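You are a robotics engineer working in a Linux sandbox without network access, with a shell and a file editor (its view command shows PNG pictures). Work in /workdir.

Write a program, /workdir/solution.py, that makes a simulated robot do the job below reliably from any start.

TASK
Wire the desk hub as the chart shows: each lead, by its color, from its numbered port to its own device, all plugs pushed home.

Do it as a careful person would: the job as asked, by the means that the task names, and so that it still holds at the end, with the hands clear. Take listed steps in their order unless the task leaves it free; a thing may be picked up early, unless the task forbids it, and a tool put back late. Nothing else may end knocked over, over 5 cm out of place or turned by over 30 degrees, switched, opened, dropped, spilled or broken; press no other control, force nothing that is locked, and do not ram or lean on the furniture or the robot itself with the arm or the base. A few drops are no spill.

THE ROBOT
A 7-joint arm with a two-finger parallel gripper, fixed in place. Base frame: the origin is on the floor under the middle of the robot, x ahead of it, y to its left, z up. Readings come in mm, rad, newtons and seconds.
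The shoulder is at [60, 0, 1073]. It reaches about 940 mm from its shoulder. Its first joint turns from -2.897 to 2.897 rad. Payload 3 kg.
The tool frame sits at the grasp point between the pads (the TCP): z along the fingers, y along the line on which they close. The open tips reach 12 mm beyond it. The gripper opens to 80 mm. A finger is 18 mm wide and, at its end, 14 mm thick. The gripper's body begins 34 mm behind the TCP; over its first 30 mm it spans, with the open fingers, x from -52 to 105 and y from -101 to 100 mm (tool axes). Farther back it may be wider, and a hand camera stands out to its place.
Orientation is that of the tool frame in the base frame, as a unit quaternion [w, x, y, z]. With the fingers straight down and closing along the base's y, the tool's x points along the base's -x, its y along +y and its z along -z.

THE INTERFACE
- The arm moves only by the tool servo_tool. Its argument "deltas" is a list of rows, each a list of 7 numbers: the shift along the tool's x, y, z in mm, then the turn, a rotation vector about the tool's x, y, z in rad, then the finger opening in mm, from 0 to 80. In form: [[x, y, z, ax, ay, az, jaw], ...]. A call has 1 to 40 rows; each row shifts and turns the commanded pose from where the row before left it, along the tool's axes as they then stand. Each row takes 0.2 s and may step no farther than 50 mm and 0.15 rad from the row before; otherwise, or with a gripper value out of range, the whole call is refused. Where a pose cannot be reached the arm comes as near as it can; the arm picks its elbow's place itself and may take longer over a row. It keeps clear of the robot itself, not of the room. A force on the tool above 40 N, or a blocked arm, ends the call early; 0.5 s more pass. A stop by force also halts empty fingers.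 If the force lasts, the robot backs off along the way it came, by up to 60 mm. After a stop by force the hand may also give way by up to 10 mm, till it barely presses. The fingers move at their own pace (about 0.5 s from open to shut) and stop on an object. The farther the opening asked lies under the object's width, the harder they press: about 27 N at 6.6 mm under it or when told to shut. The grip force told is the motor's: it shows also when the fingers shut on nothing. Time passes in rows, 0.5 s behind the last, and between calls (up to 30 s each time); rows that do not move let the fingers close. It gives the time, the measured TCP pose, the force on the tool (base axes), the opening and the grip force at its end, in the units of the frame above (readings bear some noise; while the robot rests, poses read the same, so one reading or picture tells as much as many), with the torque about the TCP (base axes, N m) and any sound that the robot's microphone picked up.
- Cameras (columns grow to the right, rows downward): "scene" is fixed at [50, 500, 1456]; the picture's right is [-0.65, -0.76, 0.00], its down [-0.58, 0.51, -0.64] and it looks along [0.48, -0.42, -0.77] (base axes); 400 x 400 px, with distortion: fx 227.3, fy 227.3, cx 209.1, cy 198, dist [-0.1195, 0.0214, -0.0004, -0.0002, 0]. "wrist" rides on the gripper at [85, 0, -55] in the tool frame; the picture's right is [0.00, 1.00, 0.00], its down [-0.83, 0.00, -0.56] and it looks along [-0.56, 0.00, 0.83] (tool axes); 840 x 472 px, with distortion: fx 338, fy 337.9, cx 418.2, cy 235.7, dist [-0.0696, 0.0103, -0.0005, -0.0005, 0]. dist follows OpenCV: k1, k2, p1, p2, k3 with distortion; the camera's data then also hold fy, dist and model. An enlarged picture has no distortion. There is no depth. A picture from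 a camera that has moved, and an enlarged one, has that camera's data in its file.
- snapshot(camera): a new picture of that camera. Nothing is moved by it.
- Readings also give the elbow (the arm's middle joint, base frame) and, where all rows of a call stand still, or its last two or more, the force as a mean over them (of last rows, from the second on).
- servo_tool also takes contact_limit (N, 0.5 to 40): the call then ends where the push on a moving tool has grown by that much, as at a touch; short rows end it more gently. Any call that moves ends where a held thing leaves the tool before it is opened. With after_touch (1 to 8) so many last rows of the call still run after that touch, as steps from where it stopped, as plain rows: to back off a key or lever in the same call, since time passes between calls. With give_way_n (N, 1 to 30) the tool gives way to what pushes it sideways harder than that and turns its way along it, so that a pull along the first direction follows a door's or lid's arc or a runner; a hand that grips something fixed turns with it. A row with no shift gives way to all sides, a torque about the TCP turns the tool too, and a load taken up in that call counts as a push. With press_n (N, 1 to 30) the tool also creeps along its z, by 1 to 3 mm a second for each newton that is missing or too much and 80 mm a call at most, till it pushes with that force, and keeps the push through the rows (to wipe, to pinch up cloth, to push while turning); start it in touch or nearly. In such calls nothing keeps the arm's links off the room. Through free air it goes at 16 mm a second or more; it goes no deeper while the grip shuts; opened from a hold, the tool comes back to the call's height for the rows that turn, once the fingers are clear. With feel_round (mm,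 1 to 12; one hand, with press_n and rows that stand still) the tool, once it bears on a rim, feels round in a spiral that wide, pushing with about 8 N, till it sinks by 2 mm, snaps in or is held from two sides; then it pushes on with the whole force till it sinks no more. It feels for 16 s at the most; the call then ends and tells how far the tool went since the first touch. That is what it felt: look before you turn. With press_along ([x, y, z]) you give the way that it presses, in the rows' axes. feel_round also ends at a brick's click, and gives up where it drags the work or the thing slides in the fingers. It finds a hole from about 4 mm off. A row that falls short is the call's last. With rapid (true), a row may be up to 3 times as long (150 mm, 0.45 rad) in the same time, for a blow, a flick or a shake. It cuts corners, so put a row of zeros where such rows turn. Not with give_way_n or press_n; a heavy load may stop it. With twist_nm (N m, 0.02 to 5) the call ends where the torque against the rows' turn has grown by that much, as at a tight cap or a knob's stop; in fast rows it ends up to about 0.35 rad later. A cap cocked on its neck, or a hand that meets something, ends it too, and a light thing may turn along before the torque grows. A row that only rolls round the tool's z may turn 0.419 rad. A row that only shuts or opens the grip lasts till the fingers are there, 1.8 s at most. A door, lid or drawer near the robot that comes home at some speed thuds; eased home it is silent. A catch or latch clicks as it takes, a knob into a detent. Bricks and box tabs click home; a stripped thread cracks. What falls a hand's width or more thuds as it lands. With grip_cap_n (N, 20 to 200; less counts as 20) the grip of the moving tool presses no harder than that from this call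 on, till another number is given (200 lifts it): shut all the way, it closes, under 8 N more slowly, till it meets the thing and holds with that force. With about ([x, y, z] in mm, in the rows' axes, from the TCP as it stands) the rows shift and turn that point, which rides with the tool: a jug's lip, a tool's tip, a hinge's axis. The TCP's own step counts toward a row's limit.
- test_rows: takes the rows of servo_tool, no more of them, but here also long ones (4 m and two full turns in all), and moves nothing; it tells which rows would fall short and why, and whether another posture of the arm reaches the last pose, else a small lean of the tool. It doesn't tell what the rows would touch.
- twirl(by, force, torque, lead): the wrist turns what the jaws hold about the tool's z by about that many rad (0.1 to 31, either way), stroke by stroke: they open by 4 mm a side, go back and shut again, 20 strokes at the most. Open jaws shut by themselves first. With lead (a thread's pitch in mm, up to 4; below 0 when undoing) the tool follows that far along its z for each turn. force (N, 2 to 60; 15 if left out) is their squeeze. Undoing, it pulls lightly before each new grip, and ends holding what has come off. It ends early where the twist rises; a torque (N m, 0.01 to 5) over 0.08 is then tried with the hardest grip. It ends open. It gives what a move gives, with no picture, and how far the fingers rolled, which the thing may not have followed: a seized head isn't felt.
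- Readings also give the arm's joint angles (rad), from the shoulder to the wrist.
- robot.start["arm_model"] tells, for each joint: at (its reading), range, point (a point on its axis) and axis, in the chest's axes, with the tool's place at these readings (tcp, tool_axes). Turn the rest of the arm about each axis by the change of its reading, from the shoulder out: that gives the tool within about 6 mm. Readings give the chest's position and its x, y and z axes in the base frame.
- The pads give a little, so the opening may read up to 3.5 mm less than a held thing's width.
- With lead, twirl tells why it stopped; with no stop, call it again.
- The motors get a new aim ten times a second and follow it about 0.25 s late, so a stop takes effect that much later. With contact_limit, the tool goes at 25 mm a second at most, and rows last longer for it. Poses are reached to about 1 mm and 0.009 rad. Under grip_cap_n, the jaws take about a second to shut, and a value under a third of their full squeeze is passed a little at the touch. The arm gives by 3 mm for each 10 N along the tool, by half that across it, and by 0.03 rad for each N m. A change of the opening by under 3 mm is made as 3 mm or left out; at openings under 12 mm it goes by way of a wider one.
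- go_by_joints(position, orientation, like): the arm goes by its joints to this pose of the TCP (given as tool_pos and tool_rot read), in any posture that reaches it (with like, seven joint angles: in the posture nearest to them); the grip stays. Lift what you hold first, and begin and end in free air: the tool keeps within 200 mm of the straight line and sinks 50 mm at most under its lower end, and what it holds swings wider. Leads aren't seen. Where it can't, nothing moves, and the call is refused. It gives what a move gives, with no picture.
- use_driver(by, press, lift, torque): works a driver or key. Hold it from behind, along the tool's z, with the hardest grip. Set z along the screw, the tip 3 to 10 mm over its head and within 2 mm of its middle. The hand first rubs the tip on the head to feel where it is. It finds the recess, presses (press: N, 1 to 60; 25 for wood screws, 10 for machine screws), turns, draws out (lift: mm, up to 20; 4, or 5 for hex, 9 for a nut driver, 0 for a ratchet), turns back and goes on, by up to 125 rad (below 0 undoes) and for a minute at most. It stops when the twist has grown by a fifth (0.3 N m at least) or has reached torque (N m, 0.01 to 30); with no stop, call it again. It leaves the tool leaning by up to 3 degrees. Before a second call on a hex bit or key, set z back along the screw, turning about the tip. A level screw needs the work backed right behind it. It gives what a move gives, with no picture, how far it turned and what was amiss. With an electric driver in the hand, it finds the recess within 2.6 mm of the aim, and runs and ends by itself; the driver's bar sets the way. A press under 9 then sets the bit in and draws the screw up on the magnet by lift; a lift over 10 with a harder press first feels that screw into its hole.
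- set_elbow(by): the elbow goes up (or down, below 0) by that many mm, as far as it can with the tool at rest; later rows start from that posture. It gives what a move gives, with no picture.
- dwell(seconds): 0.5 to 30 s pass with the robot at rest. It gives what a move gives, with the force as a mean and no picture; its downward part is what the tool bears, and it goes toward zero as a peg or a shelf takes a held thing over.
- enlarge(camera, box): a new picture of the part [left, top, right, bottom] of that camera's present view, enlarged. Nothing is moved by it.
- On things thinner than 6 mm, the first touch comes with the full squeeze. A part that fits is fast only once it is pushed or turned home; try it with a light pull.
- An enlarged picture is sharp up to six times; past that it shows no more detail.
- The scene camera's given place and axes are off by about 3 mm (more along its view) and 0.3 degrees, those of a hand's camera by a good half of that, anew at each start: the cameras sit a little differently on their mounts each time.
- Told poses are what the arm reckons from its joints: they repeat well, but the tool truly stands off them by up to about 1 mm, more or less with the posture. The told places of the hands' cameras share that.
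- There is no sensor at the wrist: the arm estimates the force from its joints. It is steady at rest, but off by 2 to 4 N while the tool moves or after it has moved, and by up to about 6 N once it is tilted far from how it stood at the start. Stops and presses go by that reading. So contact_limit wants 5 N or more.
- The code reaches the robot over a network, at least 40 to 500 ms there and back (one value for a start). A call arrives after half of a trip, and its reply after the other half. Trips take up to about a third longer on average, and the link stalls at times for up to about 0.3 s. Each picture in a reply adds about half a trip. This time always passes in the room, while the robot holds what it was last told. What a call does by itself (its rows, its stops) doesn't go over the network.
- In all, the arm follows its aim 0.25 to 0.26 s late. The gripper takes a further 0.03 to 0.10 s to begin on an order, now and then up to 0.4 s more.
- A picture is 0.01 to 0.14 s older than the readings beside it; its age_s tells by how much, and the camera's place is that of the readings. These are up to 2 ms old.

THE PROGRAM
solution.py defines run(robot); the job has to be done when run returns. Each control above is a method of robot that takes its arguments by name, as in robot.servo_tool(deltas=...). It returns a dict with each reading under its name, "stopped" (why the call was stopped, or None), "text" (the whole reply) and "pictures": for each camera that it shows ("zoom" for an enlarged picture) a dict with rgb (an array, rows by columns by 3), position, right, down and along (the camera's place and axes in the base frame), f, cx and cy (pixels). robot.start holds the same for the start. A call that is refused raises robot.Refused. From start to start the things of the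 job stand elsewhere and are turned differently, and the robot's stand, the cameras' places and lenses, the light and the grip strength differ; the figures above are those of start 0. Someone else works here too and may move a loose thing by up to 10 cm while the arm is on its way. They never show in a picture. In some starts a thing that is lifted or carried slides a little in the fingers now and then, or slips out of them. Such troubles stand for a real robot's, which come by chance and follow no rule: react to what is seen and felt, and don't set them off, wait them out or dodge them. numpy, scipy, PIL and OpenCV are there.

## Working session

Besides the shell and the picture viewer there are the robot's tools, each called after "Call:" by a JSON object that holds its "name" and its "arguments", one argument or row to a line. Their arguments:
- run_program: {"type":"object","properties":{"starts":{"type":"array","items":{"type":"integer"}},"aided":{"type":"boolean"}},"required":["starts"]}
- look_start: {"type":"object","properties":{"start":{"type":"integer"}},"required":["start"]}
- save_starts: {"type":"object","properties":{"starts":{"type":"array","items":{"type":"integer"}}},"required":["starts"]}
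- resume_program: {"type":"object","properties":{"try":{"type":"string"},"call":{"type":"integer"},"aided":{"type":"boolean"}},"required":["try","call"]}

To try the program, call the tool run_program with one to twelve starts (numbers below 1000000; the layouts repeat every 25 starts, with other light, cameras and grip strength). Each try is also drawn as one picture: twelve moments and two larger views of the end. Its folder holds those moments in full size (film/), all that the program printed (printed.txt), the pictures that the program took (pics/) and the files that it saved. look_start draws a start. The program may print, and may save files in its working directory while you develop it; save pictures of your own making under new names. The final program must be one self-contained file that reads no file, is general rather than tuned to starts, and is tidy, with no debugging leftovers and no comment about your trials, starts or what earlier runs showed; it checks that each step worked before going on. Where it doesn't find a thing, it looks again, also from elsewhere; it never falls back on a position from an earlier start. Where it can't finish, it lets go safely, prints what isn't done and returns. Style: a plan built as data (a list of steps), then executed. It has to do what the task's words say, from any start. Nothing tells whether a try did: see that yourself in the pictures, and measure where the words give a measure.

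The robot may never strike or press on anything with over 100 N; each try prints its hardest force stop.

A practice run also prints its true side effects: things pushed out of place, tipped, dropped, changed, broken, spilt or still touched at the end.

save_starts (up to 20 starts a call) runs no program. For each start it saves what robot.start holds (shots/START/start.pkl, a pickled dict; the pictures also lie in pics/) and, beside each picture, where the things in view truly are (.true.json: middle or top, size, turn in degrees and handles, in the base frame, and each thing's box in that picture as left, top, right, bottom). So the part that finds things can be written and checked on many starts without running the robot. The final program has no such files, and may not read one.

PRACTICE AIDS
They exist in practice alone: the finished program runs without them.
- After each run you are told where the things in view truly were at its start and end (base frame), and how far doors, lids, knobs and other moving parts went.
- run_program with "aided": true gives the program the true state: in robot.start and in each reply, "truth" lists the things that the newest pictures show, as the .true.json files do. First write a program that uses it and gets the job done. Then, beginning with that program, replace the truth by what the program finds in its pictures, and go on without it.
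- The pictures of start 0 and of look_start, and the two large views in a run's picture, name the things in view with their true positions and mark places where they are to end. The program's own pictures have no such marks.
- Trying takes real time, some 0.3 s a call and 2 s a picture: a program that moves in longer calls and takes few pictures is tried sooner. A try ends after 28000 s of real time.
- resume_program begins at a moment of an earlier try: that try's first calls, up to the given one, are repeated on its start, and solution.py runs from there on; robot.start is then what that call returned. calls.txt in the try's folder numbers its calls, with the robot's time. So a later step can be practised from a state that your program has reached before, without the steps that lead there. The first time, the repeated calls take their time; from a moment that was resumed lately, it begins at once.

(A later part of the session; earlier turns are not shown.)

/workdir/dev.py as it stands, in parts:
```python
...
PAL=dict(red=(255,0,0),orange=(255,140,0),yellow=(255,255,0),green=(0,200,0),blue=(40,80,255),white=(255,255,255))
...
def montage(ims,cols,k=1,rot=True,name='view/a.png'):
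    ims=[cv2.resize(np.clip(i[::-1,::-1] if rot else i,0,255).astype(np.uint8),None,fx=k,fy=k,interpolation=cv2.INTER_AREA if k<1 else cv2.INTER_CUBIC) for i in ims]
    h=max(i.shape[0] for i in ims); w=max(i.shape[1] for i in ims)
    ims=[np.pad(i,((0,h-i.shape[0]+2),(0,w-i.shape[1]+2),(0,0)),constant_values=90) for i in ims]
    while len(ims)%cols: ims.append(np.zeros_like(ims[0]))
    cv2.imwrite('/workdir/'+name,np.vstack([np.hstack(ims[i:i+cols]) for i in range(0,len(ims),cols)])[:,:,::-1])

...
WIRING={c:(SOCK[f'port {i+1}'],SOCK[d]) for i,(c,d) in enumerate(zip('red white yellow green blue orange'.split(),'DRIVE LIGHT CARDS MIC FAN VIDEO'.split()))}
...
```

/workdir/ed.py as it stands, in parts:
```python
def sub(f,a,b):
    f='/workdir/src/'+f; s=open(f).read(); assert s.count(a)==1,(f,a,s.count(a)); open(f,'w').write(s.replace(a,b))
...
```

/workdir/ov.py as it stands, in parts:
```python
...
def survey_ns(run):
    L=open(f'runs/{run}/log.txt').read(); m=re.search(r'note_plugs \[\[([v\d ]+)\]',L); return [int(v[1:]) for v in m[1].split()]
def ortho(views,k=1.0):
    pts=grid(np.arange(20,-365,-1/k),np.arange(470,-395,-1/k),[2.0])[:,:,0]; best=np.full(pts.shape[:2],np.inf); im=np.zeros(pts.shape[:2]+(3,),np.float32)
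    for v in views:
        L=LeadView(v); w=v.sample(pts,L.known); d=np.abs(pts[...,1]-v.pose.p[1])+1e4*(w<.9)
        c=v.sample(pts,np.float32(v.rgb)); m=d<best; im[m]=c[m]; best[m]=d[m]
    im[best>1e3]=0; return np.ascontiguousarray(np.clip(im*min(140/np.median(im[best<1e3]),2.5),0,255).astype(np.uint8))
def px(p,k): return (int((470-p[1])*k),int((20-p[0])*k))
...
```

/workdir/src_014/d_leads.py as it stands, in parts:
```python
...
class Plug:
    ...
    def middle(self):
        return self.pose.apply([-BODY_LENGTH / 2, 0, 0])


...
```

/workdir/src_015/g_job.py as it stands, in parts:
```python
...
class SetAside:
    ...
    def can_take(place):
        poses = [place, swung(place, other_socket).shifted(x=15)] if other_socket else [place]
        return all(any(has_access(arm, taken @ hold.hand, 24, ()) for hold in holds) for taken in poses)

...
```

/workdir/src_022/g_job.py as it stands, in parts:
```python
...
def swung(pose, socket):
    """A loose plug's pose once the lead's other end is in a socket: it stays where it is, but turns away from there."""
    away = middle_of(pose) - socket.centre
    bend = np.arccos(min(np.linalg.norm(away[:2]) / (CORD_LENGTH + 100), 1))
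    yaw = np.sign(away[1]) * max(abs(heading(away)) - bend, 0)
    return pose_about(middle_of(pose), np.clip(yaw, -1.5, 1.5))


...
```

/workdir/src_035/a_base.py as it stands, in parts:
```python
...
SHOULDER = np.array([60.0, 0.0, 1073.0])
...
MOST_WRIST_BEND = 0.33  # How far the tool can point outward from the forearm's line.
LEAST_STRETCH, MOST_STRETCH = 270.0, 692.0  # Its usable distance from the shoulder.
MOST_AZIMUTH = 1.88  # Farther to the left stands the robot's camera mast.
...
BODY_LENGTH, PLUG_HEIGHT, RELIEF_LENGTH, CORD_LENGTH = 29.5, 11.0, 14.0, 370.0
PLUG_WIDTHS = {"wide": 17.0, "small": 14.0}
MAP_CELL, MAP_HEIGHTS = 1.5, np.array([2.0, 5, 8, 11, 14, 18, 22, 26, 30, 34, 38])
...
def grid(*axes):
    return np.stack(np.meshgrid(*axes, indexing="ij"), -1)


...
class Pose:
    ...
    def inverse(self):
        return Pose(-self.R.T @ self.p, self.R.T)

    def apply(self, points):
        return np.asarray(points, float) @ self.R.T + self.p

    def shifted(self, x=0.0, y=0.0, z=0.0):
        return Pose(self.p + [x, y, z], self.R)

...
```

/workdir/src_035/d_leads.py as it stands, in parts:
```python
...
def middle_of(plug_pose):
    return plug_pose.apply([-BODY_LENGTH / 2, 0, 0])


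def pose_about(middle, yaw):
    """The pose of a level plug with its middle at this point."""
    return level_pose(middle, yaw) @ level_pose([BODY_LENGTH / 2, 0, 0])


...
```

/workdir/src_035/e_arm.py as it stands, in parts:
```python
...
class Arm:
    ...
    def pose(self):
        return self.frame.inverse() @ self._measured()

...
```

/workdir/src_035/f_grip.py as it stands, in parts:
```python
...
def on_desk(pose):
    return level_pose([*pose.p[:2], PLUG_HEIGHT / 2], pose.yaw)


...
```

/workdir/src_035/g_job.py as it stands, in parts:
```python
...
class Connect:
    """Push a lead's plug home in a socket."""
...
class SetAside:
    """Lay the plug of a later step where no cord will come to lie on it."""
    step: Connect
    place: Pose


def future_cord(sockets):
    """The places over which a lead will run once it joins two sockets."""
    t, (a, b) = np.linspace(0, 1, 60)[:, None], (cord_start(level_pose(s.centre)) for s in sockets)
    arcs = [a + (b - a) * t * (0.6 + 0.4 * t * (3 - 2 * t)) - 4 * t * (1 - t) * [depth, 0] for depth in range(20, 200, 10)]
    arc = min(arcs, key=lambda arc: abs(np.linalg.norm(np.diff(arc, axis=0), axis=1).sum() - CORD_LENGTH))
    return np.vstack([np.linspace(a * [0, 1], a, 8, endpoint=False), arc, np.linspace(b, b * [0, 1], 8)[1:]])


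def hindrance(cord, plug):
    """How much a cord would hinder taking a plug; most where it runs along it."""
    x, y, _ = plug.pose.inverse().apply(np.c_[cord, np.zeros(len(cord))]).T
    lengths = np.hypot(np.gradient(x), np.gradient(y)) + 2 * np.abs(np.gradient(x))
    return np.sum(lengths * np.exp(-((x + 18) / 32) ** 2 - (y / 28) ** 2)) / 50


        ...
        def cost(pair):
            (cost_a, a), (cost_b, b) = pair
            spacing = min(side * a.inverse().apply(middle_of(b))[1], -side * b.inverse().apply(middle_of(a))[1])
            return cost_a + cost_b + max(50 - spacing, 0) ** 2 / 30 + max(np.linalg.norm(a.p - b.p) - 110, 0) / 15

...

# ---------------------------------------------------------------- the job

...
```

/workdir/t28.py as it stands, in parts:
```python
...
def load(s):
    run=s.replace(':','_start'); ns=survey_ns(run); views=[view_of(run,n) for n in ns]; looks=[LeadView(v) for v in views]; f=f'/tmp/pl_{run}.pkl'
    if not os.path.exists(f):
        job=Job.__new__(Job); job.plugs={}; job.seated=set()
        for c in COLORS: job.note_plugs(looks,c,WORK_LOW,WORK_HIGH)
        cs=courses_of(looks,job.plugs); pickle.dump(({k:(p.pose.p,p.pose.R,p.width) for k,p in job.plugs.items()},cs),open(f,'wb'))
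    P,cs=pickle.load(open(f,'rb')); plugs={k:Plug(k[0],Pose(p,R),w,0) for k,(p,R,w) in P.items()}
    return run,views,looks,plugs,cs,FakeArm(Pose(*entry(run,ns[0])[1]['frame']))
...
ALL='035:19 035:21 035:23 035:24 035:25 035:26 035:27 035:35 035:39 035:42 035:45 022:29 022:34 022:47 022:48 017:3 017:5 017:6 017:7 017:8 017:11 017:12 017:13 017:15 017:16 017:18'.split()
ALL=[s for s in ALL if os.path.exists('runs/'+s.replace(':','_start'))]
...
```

View /workdir/view/a.png

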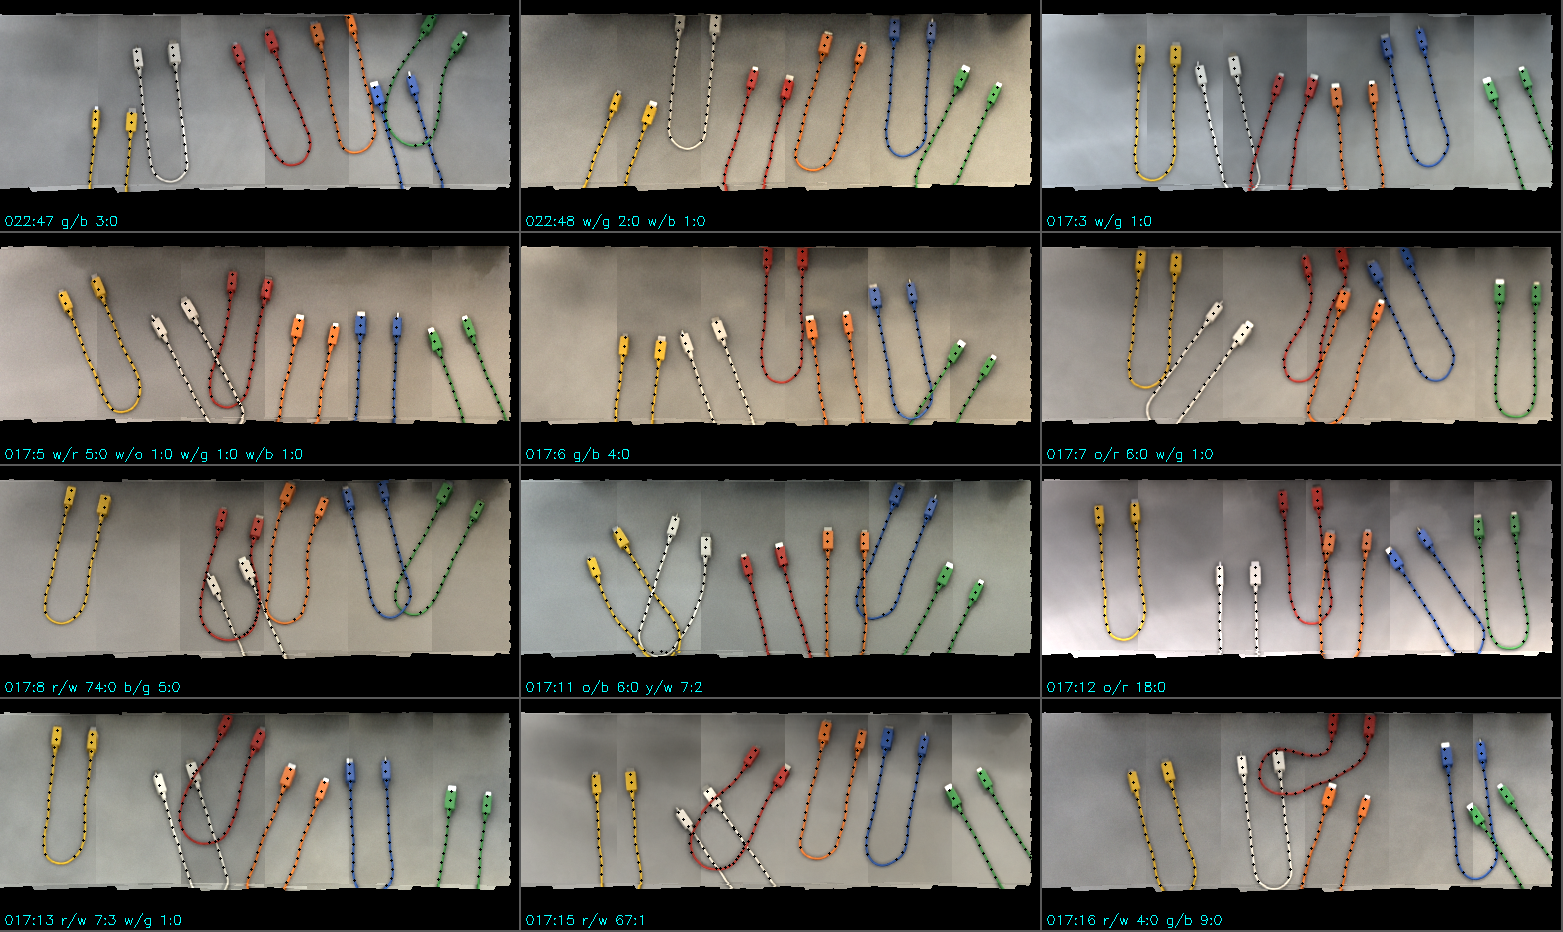

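```bash
cd /workdir && sed -n 1,19p src/a_base.py; sed -n 60,162p src/a_base.py; cat t20.py | head -30
```

```text
"""Wire the desk hub as its chart shows, with the hand camera and a two-finger gripper."""
import re
from collections import Counter, defaultdict
from copy import copy
from dataclasses import dataclass, replace
from functools import cache
from itertools import combinations, permutations, product

import cv2
import numpy as np
from scipy import ndimage
from scipy.optimize import least_squares, linear_sum_assignment, minimize
from scipy.spatial.transform import Rotation

UP = np.array([0.0, 0.0, 1.0])
SHOULDER = np.array([60.0, 0.0, 1073.0])
WRIST_BACK, WRIST_ASIDE = 207.0, 88.0  # The wrist's centre, behind the TCP and off the tool's axis.
UPPER_ARM, FOREARM = 326.6, 392.8
MOST_WRIST_BEND = 0.33  # How far the tool can point outward from the forearm's line.
CAMERA_PLACE = np.array([85.0, 0.0, -55.0])  # In tool axes.
MOUNT_SPREAD = np.array([1.5, 1.5, 2.5, 0.003, 0.003, 0.003])  # Doubt about the camera's seat, in its axes.
HAND_BOX = [300, 260, 540, 440]  # The part of the wrist picture that shows a held plug.
EDGE_BLOOM = 0.4  # A held plug's edges show so much too high.
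FINGER_BAND = 0.24  # Tangent of the angle below the wrist camera's axis where the fingertips begin.


@dataclass(frozen=True)
class Socket:
    name: str
    y: float
    size: tuple  # Width and height of the dark opening.
    box_height: float
    end: str  # Which plug of a lead it takes.
    tip: float  # Length of that plug's metal tip.

    @property
    def centre(self):
        return np.array([0.0, self.y, SOCKET_Z])

    @property
    def plug_width(self):
        return PLUG_WIDTHS[self.end]


PORTS = [Socket(f"port {n}", 119.0 - 34 * n, (12.6, 5.0), HUB_HEIGHT, "wide", 9.0) for n in range(1, 7)]
DEVICES = [
    Socket("DRIVE", 341.0, (9.4, 3.8), 105.0, "small", 6.5),
    Socket("CARDS", 253.0, (9.4, 3.8), 70.0, "small", 6.5),
    Socket("LIGHT", 165.0, (6.4, 6.4), 82.0, "small", 10.0),
    Socket("MIC", -165.0, (9.4, 3.8), 77.0, "small", 6.5),
    Socket("VIDEO", -253.0, (9.4, 3.8), 70.0, "small", 6.5),
    Socket("FAN", -341.0, (6.4, 6.4), 125.0, "small", 10.0),
]
SOCKETS = PORTS + DEVICES
BOXES = [(0.0, HUB_HALF_WIDTH, HUB_HEIGHT)] + [(d.y, DEVICE_HALF_WIDTH, d.box_height) for d in DEVICES]


# ---------------------------------------------------------------- geometry


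def turn_about(axis, angle):
    return Rotation.from_rotvec(np.eye(3)[axis] * angle).as_matrix()


def wrap(angle):
    return (angle + np.pi) % (2 * np.pi) - np.pi


def heading(vectors):
    return np.arctan2(vectors[..., 1], vectors[..., 0])


def unit(yaws):
    return np.stack([np.cos(yaws), np.sin(yaws)], -1)


def grid(*axes):
    return np.stack(np.meshgrid(*axes, indexing="ij"), -1)


@dataclass(frozen=True)
class Pose:
    p: np.ndarray
    R: np.ndarray

    def __matmul__(self, other):
        return Pose(self.p + self.R @ other.p, self.R @ other.R)

    def inverse(self):
        return Pose(-self.R.T @ self.p, self.R.T)

    def apply(self, points):
        return np.asarray(points, float) @ self.R.T + self.p

    def shifted(self, x=0.0, y=0.0, z=0.0):
        return Pose(self.p + [x, y, z], self.R)

    @property
    def yaw(self):
        return np.arctan2(-self.R[0, 1], self.R[1, 1])


def level_pose(p, yaw=0.0):
    return Pose(np.array(p, float), turn_about(2, yaw))


def small_pose(values):
    return Pose(np.array(values[:3], float), Rotation.from_rotvec(values[3:6]).as_matrix())


STILL = level_pose([0, 0, 0])


def hand_pose(p, yaw=0.0, tilt=0.0):
    """Fingers down and leaning toward the heading yaw by tilt degrees, the camera behind them."""
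    return Pose(np.array(p, float), turn_about(2, yaw) @ turn_about(1, np.pi - np.radians(tilt)))


def hand_round_base(azimuth, radius, height, tilt):
    return hand_pose([SHOULDER[0] + radius * np.cos(azimuth), radius * np.sin(azimuth), height], azimuth, tilt)


# t20.py RUN.. : replay choose_grip on crowded cases
from dev import *
import re
from multiprocessing import Pool
C=[]
for run in sys.argv[1:]:
  for d in sorted(glob.glob(f'runs/{run}_start*')):
    L=open(d+'/log.txt').read(); seen=set()
    for m in re.finditer(r'> #(\d+) (connect|set_aside) \[ (\w+)>(\w+)((?:(?!\n> ).)*)',L,re.S):
        lo=re.search(r'#(\d+) locate  -> \[Plug.*\[v(\d+) v(\d+) v(\d+)\]',m[5]); g=re.search(r'choose_grip  -> \[(None|Hold.*?\)) \S+ (\S+)\]',m[5])
        if lo and g and float(g[2])>2 and (m[3],m[4],m[2]) not in seen:
            seen.add((m[3],m[4],m[2]))
            done=[x[2] for x in re.finditer(r'> #\d+ connect \[ (\w+)>(\w+)\](?:(?!> #\d+ connect).)*?connect  -> True',L[:m.start()],re.S)]
            C.append((d[5:],m[1],m[2],m[3],m[4],[int(lo[i]) for i in(2,3,4)],int(lo[1]),done,g[2]))
def one(c):
    r,n,kind,col,sk,ns,nl,done,old=c; S=lambda s:SOCK[s.replace('port','port ')]; sock=S(sk); seated=[S(s) for s in done]
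    looks=[LeadView(view_of(r,k),seated) for k in ns]; arm=FakeArm(Pose(*entry(r,ns[0])[1]['frame']))
    lo=[x for x in pickle.load(open(f'runs/{r}/log.pkl','rb')) if x['kind']=='locate' and x['n']==nl][-1]['plug']; plug=Plug(col,Pose(lo[0],lo[1]),lo[2],0)
    cl,bu=DeskMap(looks,col,plug,None,*desk_round(middle_of(plug.pose),110)).round_plug(); t=time.time()
    h,o,cr=choose_grip(arm,on_desk(plug.pose),sock.plug_width,cl,bu,seated,lambda h:h.shallow or kind!='connect' or seat_pose(arm,sock,h)); t=time.time()-t
    im=np.zeros((240,240,3),np.uint8)+40; p=middle_of(plug.pose); f=lambda q:(int(120-(q[1]-p[1])*2),int(120-(q[0]-p[0])*2))
    for q in cl: cv2.circle(im,f(q),1,(255,255,255) if q[2]>9 else (90,130,200),-1)
    for q in bu: cv2.circle(im,f(q),1,(255,90,90),-1)
    poly=lambda pts,c:cv2.polylines(im,[np.array([f(q) for q in pts])],True,c,1); w=plug.width/2
    poly(plug.pose.apply([[0,w,0],[0,-w,0],[-29.5,-w,0],[-29.5,w,0]]),(255,0,255))
    if h:
        for sg in(-1,1): poly((on_desk(plug.pose)@h.hand).apply([[a,sg*b,12] for a,b in((-9,o/2),(9,o/2),(9,o/2+14),(-9,o/2+14))]),(255,255,0) if h.shallow else (0,255,0))
    cv2.putText(im,f'{r[1:3]}:{r[9:]}:{n} {kind[0]} z{plug.pose.p[2]:.0f} {float(old):.0f}>{cr:.1f}',(2,14),0,.45,(0,255,255),1); return im,t
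R=Pool(2).map(one,C); print(len(R),max(t for _,t in R)); montage([i for i,_ in R],9,.8,rot=False)
```

```bash
cd /workdir && cat > /tmp/e.py <<'EOF'
import sys; sys.path.insert(0,'/workdir')
from ed import *
s=open('/workdir/src/g_job.py').read()
a=s.index('def hindrance(cord, plug):'); b=s.index('# ---------------------------------------------------------------- the job')
new='''def lead_steps(color, sockets, plugs):
    """A lead's two connections, in the order that carries no plug across its fellow."""
    right, left = sorted(sockets, key=lambda socket: socket.y)
    ys = [plug.pose.p[1] for plug in plugs.values() if plug.color == color] or [0]
    leftward = left.y + right.y > 2 * np.mean(ys)
    return [Connect(color, socket) for socket in ((left, right) if leftward else (right, left))]


def nearest(points, others):
    """How far each point is from the nearest of the others."""
    return np.linalg.norm(points[..., None, :] - others, axis=-1).min(-1)


class Waiting:
    """The places where a step's plug may wait for its turn, first of them the one where it lies.

    By its turn the lead's other end may be in a socket; moving the plug at all has a cost.
    """

    def __init__(self, arm, step, pose, other_socket, move_cost):
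        def will_do(place):
            poses = [place, swung(middle_of(place), other_socket.centre).shifted(x=20)] if other_socket else [place]
            return all(can_take(arm, taken, step.socket) for taken in poses)

        middles = grid(np.arange(-225, -50, 15), pose.p[1] + np.arange(-120, 121, 20), [PLUG_HEIGHT / 2]).reshape(-1, 3)
        middles = middles[(middles[:, 1] > -335) & (np.linalg.norm(middles - middle_of(pose), axis=1) > 25)]
        self.step, self.gap, self.choice = step, 54 if other_socket else 42, 0
        self.places = [pose, *filter(will_do, (pose_about(middle, np.clip(pose.yaw, -0.3, 0.3)) for middle in middles))]
        self.middles = np.array([middle_of(place)[:2] for place in self.places])
        self.lefts = np.array([place.R[:2, 1] for place in self.places])
        self.legs = np.array([np.linspace(place.p, pose.apply([-LEG_LENGTH, 0, 0]), 28)[:, :2] for place in self.places])
        moves = np.linalg.norm(self.middles - self.middles[0], axis=1)
        self.costs = move_cost + moves / 100 + np.maximum(-195 - self.middles[:, 0], 0) / 20
        self.costs[0] = 0 if will_do(pose) else 8

    def under(self, cord):
        """What each place costs if this cord is laid before the plug is taken."""
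        return np.maximum(self.gap - nearest(self.middles, cord), 0) ** 2 / 40

    def beside(self, other, leaves_first):
        """What each place costs beside another waiting plug, which would drag this one along if their cords cross."""
        leg = other.legs[other.choice]
        touches = np.maximum(1 - nearest(self.legs, leg) / 16, 0) * np.exp(-np.linspace(0, LEG_LENGTH, 28) / 100)
        return (np.maximum(34 - nearest(self.middles, leg), 0) ** 2 / 40 + 14 * leaves_first * touches.max(1)
                + np.maximum(30 - nearest(self.legs, leg[None, 2]).min(1), 0) / 5)


def pair_costs(a, b):
    """What it costs to have a lead's two plugs at each pair of places: they should stay side by side."""
    between = b.middles - a.middles[:, None]
    gaps = np.sign(between[0, 0] @ a.lefts[0]) * np.array([(between * a.lefts[:, None]).sum(-1), (between * b.lefts).sum(-1)])
    return np.maximum(50 - gaps.min(0), 0) ** 2 / 30 + np.maximum(np.linalg.norm(between, axis=-1) - 110, 0) / 15


def make_plan(arm, wiring, plugs, move_cost):
    """The steps of the job: plugs are set aside so that each lies free at its turn, then lead after lead is connected."""
    steps = {color: lead_steps(color, sockets, plugs) for color, sockets in wiring.items()}
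    cords = {color: future_cord(sockets) for color, sockets in wiring.items()}
    leads = {color: [Waiting(arm, step, on_desk(plugs[step.plug].pose), socket, move_cost)
                     for step, socket in zip(pair, (None, pair[0].socket))]
             for color, pair in steps.items() if all(step.plug in plugs for step in pair)}

    def waiting_costs(color, earlier):
        first, second = (plug.costs + sum(plug.under(cords[other]) for other in earlier)
                         + sum(plug.beside(other, name in earlier) for name in leads.keys() - {color} for other in leads[name])
                         for plug in leads[color])
        return first[:, None] + second + pair_costs(*leads[color])

    least = cache(lambda color, earlier: waiting_costs(color, earlier).min() if color in leads else -len(earlier))
    order = min(permutations(wiring), key=lambda order: sum(least(color, frozenset(order[:i])) for i, color in enumerate(order)))
    asides = []
    for color in (color for color in reversed(order) if color in leads):
        (a, b), costs = leads[color], waiting_costs(color, order[:order.index(color)])
        a.choice, b.choice = np.unravel_index(costs.argmin(), costs.shape)
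        if nearest(b.middles[b.choice], a.legs[0]) > nearest(a.middles[a.choice], b.legs[0]):
            a, b = b, a
        asides += [SetAside(plug.step, plug.places[0], plug.places[plug.choice]) for plug in (a, b) if plug.choice]
    return asides + [step for color in order for step in steps[color]]


'''
s=s[:a]+new+s[b:]
s=s.replace('''    """Lay the plug of a later step where no cord will come to lie on it."""
    step: Connect
    place: Pose''','''    """Move the plug of a later step from where it lies to a place where no cord will get in its way."""
    step: Connect
    lies: Pose
    place: Pose''')
open('/workdir/src/g_job.py','w').write(s)
sub('a_base.py','PLUG_WIDTHS = {"wide"','LEG_LENGTH = 220.0  # From a loose plug\'s front to the bend in the middle of its cord.\nPLUG_WIDTHS = {"wide"')
EOF
python3 /tmp/e.py; cat > t29.py <<'EOF'
from t28 import *
import t28
from multiprocessing import Pool
def one(s):
    run,views,looks,plugs,cs,arm=load(s); k=.6; t=time.time(); plan=make_plan(arm,WIRING,plugs,1.5); t=time.time()-t; im=ortho(views,k)
    order=list(dict.fromkeys(p.color for p in plan if isinstance(p,Connect)))
    for c in order: cv2.polylines(im,[np.array([px(p,k) for p in future_cord(WIRING[c])])],False,tuple(int(v*.6) for v in PAL[c]),1)
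    for p in plan:
        if isinstance(p,SetAside):
            cv2.arrowedLine(im,px(middle_of(p.lies),k),px(middle_of(p.place),k),(0,0,0),1,tipLength=.1); cv2.line(im,px(p.place.p,k),px(p.place.apply([-30,0,0]),k),PAL[p.step.color],4); cv2.line(im,px(p.place.p,k),px(p.lies.apply([-220,0,0]),k),PAL[p.step.color],1)
    L=open(f'runs/{run}/log.txt').read(); old=''.join(dict.fromkeys(m[1][0] for m in re.finditer(r'connect \[ (\w+)>',L)))
    cv2.putText(im,f"{s} {''.join(c[0] for c in order)} (was {old}) {len(plan)-12} asides {t:.0f}s",(4,im.shape[0]-6),0,.55,(0,255,255),1); return im
S=ALL[int(sys.argv[1]):int(sys.argv[2])]
montage(Pool(2).map(one,S),3,rot=False)
EOF
python3 t29.py 0 15
```

```text
(no output)
```

View /workdir/view/a.png

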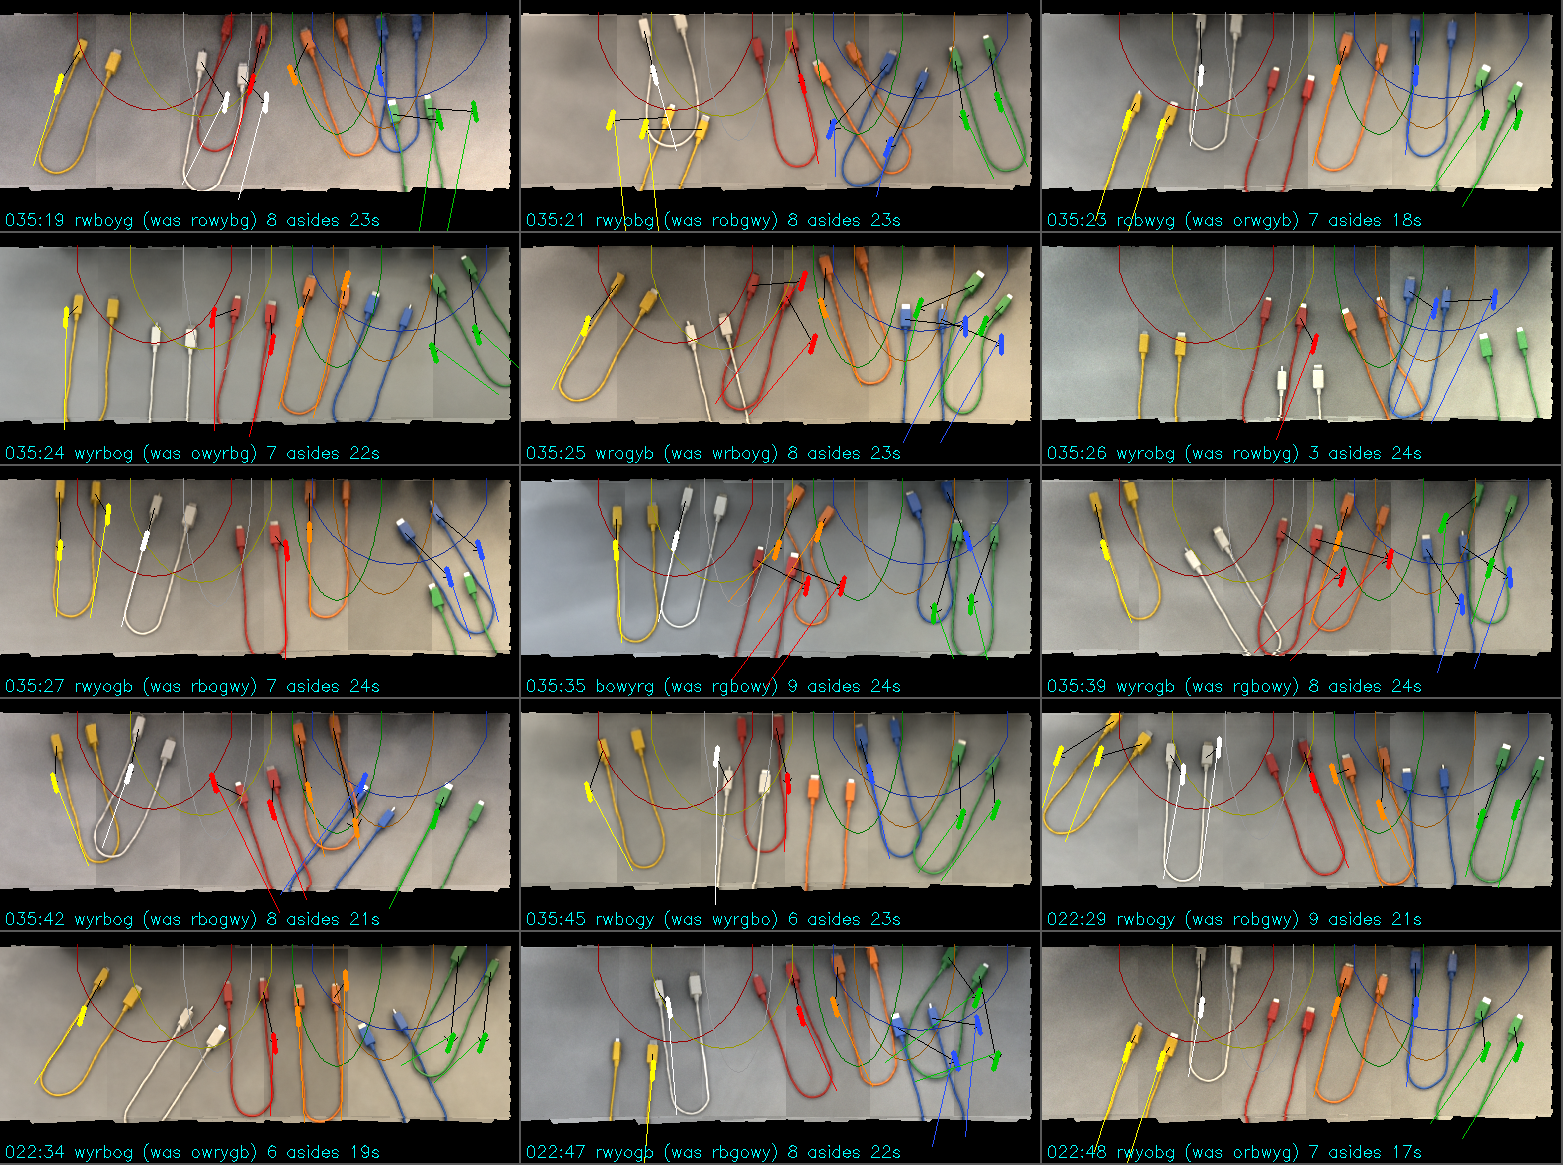

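```bash
cd /workdir && cat > /tmp/e.py <<'EOF'
import sys; sys.path.insert(0,'/workdir')
from ed import *
s=open('/workdir/src/g_job.py').read()
a=s.index('def nearest(points, others):'); b=s.index('# ---------------------------------------------------------------- the job')
new='''class Waiting:
    """The places where a step's plug may wait for its turn, and their costs; the first is the one where it lies.

    By its turn the lead's other end may be in a socket. A leg is the plug with its half of the cord.
    """

    def __init__(self, arm, step, pose, other_socket, move_cost):
        def will_do(place):
            poses = [place, swung(middle_of(place), other_socket.centre).shifted(x=20)] if other_socket else [place]
            return all(can_take(arm, taken, step.socket) for taken in poses)

        middles = grid(np.arange(-225, -50, 15), pose.p[1] + np.arange(-120, 121, 20), [PLUG_HEIGHT / 2]).reshape(-1, 3)
        middles = middles[(middles[:, 1] > -335) & (np.linalg.norm(middles - middle_of(pose), axis=1) > 25)]
        self.step, self.gap = step, 54 if other_socket else 42
        self.places = [pose, *filter(will_do, (pose_about(middle, np.clip(pose.yaw, -0.3, 0.3)) for middle in middles))]
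        self.middles = np.array([middle_of(place)[:2] for place in self.places])
        self.lefts = np.array([place.R[:2, 1] for place in self.places])
        self.legs = np.linspace(self.middles, pose.apply([-LEG_LENGTH, 0, 0])[:2], 26, axis=1)
        moves = np.linalg.norm(self.middles - self.middles[0], axis=1)
        self.costs = move_cost + moves / 100 + np.maximum(-195 - self.middles[:, 0], 0) / 20
        self.costs[0] = 0 if will_do(pose) else 8

    @cache
    def under(self, sockets):
        """What each place costs if a cord joins these sockets before the plug is taken."""
        return np.maximum(self.gap - cdist(self.middles, future_cord(sockets)).min(1), 0) ** 2 / 40

    @cache
    def beside(self, other, choice, later):
        """What each place costs beside one of another lead's; where their legs cross, the earlier drags the later along."""
        gaps = np.linalg.norm(self.legs[:, :, None] - other.legs[choice], axis=-1)
        from_later, from_earlier = (gaps.min(2), gaps.min(1))[::1 if later else -1]
        touches = np.maximum(1 - from_later / 16, 0) * (4 + 14 * np.exp(-np.linspace(0, LEG_LENGTH, 26) / 90))
        return touches.max(1) + (np.maximum(34 - from_earlier[:, 0], 0) ** 2 + np.maximum(30 - from_later[:, 0], 0) ** 2) / 40

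    @cache
    def with_fellow(self, other):
        """What each pair of places costs for a lead's two plugs, which should stay side by side."""
        between = other.middles - self.middles[:, None]
        gaps = np.array([(between * self.lefts[:, None]).sum(-1), (between * other.lefts).sum(-1)])
        gap = (np.sign(gaps[0, 0, 0]) * gaps).min(0)
        return np.maximum(50 - gap, 0) ** 2 / 30 + np.maximum(np.linalg.norm(between, axis=-1) - 110, 0) / 15


def arrange(order, wiring, leads):
    """Where the plugs had best wait if the leads are connected in this order: the cost, the order and each plug's choice."""
    choices = {plug: 0 for pair in leads.values() for plug in pair}

    def costs(turn, neighbors):
        pair = leads[order[turn]]
        first, second = (plug.costs + sum(plug.under(wiring[color]) for color in order[:turn])
                         + sum(plug.beside(other, choices[other], i < turn) for i in neighbors for other in leads[order[i]])
                         for plug in pair)
        return first[:, None] + second + pair[0].with_fellow(pair[1])

    turns = range(len(order))
    for turn in 3 * [*reversed(turns)]:
        table = costs(turn, set(turns) - {turn})
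        choices.update(zip(leads[order[turn]], np.unravel_index(table.argmin(), table.shape)))
    return sum(costs(turn, range(turn))[tuple(map(choices.get, leads[order[turn]]))] for turn in turns), order, choices


def make_plan(arm, wiring, plugs, move_cost):
    """The steps of the job: plugs are set aside so that each lies free at its turn, then lead after lead is connected."""
    steps = {color: lead_steps(color, sockets, plugs) for color, sockets in wiring.items()}
    leads = {color: [Waiting(arm, step, on_desk(plugs[step.plug].pose), socket, move_cost)
                     for step, socket in zip(pair, (None, pair[0].socket))]
             for color, pair in steps.items() if all(step.plug in plugs for step in pair)}
    _, order, choices = min((arrange(order, wiring, leads) for order in permutations(leads)), key=lambda result: result[0])
    legs, plan = {plug: plug.legs[0] for plug in choices}, []

    def room(plug):
        return min(50, *(cdist(plug.legs[choices[plug], :8], legs[other]).min() for other in legs if other is not plug))

    moves = [plug for color in reversed(order) for plug in leads[color] if choices[plug]]
    while moves:
        plug = max(moves, key=room)
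        moves.remove(plug)
        legs[plug] = plug.legs[choices[plug]]
        plan.append(SetAside(plug.step, plug.places[0], plug.places[choices[plug]]))
    return plan + [step for color in (*order, *steps.keys() - order) for step in steps[color]]


'''
s=s[:a]+new+s[b:]
open('/workdir/src/g_job.py','w').write(s)
sub('a_base.py','from scipy.spatial.transform','from scipy.spatial.distance import cdist\nfrom scipy.spatial.transform')
EOF
python3 /tmp/e.py; grep -n "wiring\|return" src/c_chart.py | tail -8; sed -i 's/for p in plan:$/for i,p in enumerate(plan):/; s/^            cv2.arrowedLine(im,px(middle_of(p.lies)/            cv2.putText(im,str(i+1),px(p.place.p+[6,6,0],k),0,.4,(0,0,0),1); cv2.arrowedLine(im,px(middle_of(p.lies)/' t29.py; python3 t29.py 0 15
```

```text
8:    return np.arctan2(b, a), np.hypot(a, b) / (rgb.max(-1) + 0.15)
14:    return points
25:        return np.vstack([long_sides.reshape(-1, 3), short_sides.reshape(-1, 3)])
34:    return best
51:    return [COLORS[i] for i in colors] if costs[lines, colors].max() < 0.75 else None
58:        return None
61:        return None
62:    return {color: (PORTS[ports.index(color)], DEVICES[devices.index(color)]) for color in COLORS}
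```

View /workdir/view/a.png

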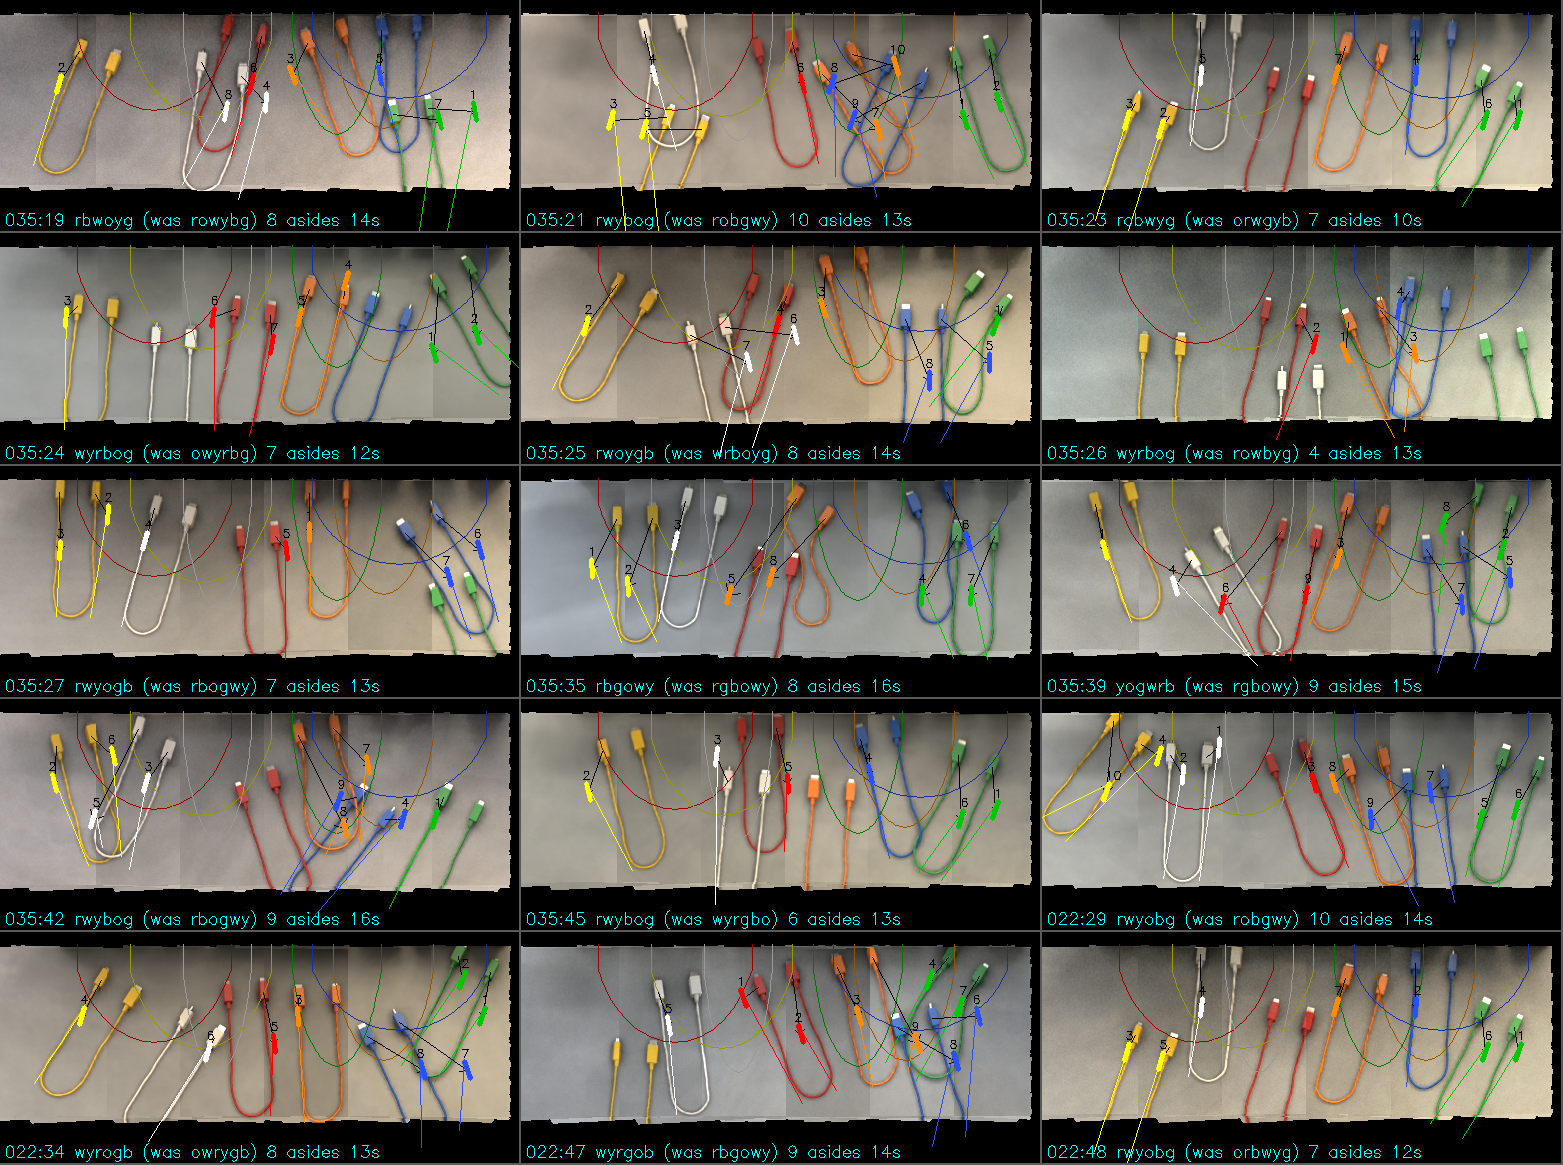

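```bash
cd /workdir && cat > t30.py <<'EOF'
from t28 import *
ims=[]
for s,cols in (('035:19',('white',)),('035:39',('green','blue'))):
    run,views,looks,plugs,cs,arm=load(s); k=.6; print(s,'shoulder',arm.frame.inverse().apply(SHOULDER))
    steps={c:lead_steps(c,so,plugs) for c,so in WIRING.items()}
    leads={c:[Waiting(arm,st,on_desk(plugs[st.plug].pose),so,1.5) for st,so in zip(p,(None,p[0].socket))] for c,p in steps.items()}
    R=sorted((arrange(o,WIRING,leads) for o in permutations(leads)),key=lambda r:r[0]); seen=set()
    for c,o,ch in R:
        key=tuple(x for x in o if x in('red','white','yellow'))+tuple(x for x in o if x not in('red','white','yellow'))
        if key not in seen and len(seen)<7:
            seen.add(key); print(round(c,1),''.join(x[0] for x in o),' '.join(f"{p.step.color[0]}{p.step.socket.end[0]}{p.middles[i].round().astype(int).tolist() if i else ''}" for p,i in ch.items()))
    for c in cols:
      for w in leads[c]:
        im=ortho(views,k)
        for m in w.middles: cv2.circle(im,px(m,k),1,(255,0,255),-1)
        cv2.putText(im,f'{s} {w.step}',(4,im.shape[0]-6),0,.5,(0,255,255),1); ims.append(im)
montage(ims,3,rot=False)
EOF
python3 t30.py
```

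```text
035:19 shoulder [-664.18  167.53  333.13]
19.3 rbwoyg rs rw[-120, 51] ws[-165, 93] ww[-150, 27] yw ys[-120, 372] gw[-180, -262] gs[-165, -322] bs bw[-105, -164] os ow[-105, -17]
20.9 rboywg rs rw[-120, 51] ws[-210, 113] ww[-180, 27] yw ys[-120, 372] gw[-180, -262] gs[-165, -322] bs bw[-105, -164] os ow[-105, -17]
21.0 wrbogy rs rw[-120, 11] ws[-135, 73] ww[-180, 7] yw ys[-120, 372] gw[-180, -262] gs[-165, -322] bs bw[-105, -164] os ow[-105, -17]
21.2 wboyrg rs[-120, 108] rw[-165, 11] ws[-135, 73] ww[-195, -13] yw ys[-120, 352] gw[-180, -262] gs[-165, -322] bs bw[-105, -164] os ow[-105, -17]
23.1 rwobgy rs rw[-120, 51] ws[-165, 93] ww[-150, 27] yw ys[-120, 372] gw[-180, -262] gs[-165, -322] bs bw[-105, -164] os ow[-105, -37]
23.5 rwybgo rs rw[-120, 51] ws[-165, 93] ww[-150, 27] yw ys[-120, 372] gw[-180, -262] gs[-165, -322] bs bw[-105, -164] os[-150, -94] ow[-180, 3]
23.6 boyrwg rs[-105, 108] rw[-210, 71] ws[-210, 113] ww[-180, 27] yw ys[-120, 352] gw[-180, -262] gs[-165, -322] bs bw[-105, -164] os ow[-105, -17]
035:39 shoulder [-713.11   67.83  333.27]
27.9 yogwrb rs[-210, 168] rw[-195, 30] ww ws[-180, 248] yw ys[-120, 366] gw[-75, -199] gs[-120, -297] bw[-210, -230] bs[-165, -310] os ow[-135, -23]
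27.9 ywgbor rs[-210, 168] rw[-195, 30] ww ws[-180, 248] yw ys[-120, 366] gw gs[-120, -297] bw[-150, -250] bs[-165, -310] os[-150, -80] ow[-195, -3]
28.1 ywgobr rs[-210, 168] rw[-195, 30] ww ws[-180, 248] yw ys[-120, 366] gw gs[-135, -277] bw[-210, -230] bs[-150, -310] os[-120, -80] ow[-195, -3]
28.2 wyogrb rs[-120, 108] rw[-195, 30] ww[-135, 78] ws yw ys[-120, 366] gw[-75, -199] gs[-120, -297] bw[-210, -230] bs[-165, -310] os ow[-135, -23]
28.4 wygorb rs[-120, 108] rw[-195, 30] ww[-135, 78] ws yw ys[-120, 366] gw gs[-135, -277] bw[-210, -230] bs[-150, -310] os[-120, -80] ow[-195, -3]
28.6 wyrgbo rs[-105, 108] rw[-150, 10] ww[-135, 78] ws yw ys[-120, 366] gw gs[-120, -297] bw[-150, -250] bs[-165, -310] os[-150, -80] ow[-195, -3]
28.6 ywborg rs[-210, 168] rw[-195, 30] ww ws[-180, 248] yw ys[-120, 366] gw[-90, -199] gs[-180, -277] bw[-135, -230] bs[-135, -330] os[-60, -120] ow[-135, -43]
```

View /workdir/view/a.png

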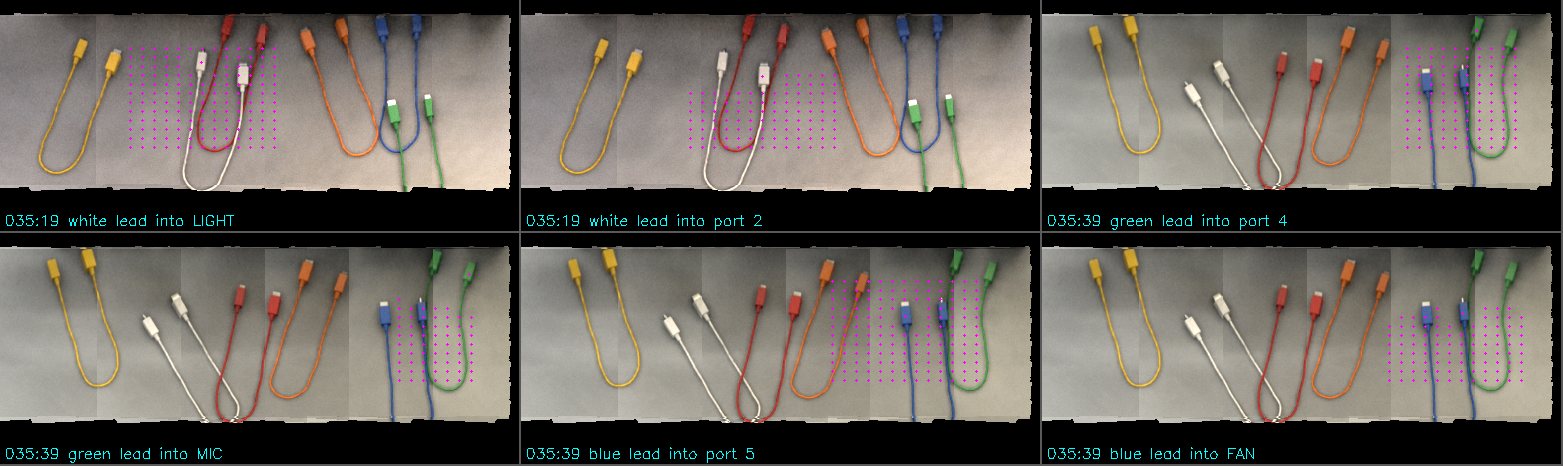

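```bash
cd /workdir && cat > /tmp/e.py <<'EOF'
import sys; sys.path.insert(0,'/workdir')
from ed import *
sub('g_job.py',"def __init__(self, arm, step, pose, other_socket, move_cost):","def __init__(self, arm, step, pose, bend, other_socket, move_cost):")
sub('g_job.py',"""        self.legs = np.linspace(self.middles, pose.apply([-LEG_LENGTH, 0, 0])[:2], 26, axis=1)
""","""        corners = np.tile(pose.apply([20 - LEG_LENGTH, 0, 0])[:2], (len(self.places), 1))
        self.legs = np.hstack([np.linspace(self.middles, corners, 22, False, axis=1), np.linspace(corners, bend, 4, axis=1)])
""")
sub('g_job.py',"A leg is the plug with its half of the cord.","A leg is the plug with its cord, up to the bend in the middle.")
sub('g_job.py',"""    leads = {color: [Waiting(arm, step, on_desk(plugs[step.plug].pose), socket, move_cost)
                     for step, socket in zip(pair, (None, pair[0].socket))]
             for color, pair in steps.items() if all(step.plug in plugs for step in pair)}
""","""    leads = {}
    for color, pair in steps.items():
        poses = [on_desk(plugs[step.plug].pose) for step in pair if step.plug in plugs]
        if len(poses) == 2:
            bend = np.mean([pose.apply([-LEG_LENGTH, 0, 0])[:2] for pose in poses], 0)
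            leads[color] = [Waiting(arm, step, pose, bend, socket, move_cost)
                            for step, pose, socket in zip(pair, poses, (None, pair[0].socket))]
""")
sub('a_base.py',"LEG_LENGTH = 220.0","LEG_LENGTH = 212.0")
EOF
python3 /tmp/e.py; python3 t29.py 0 15
```

```text
(no output)
```

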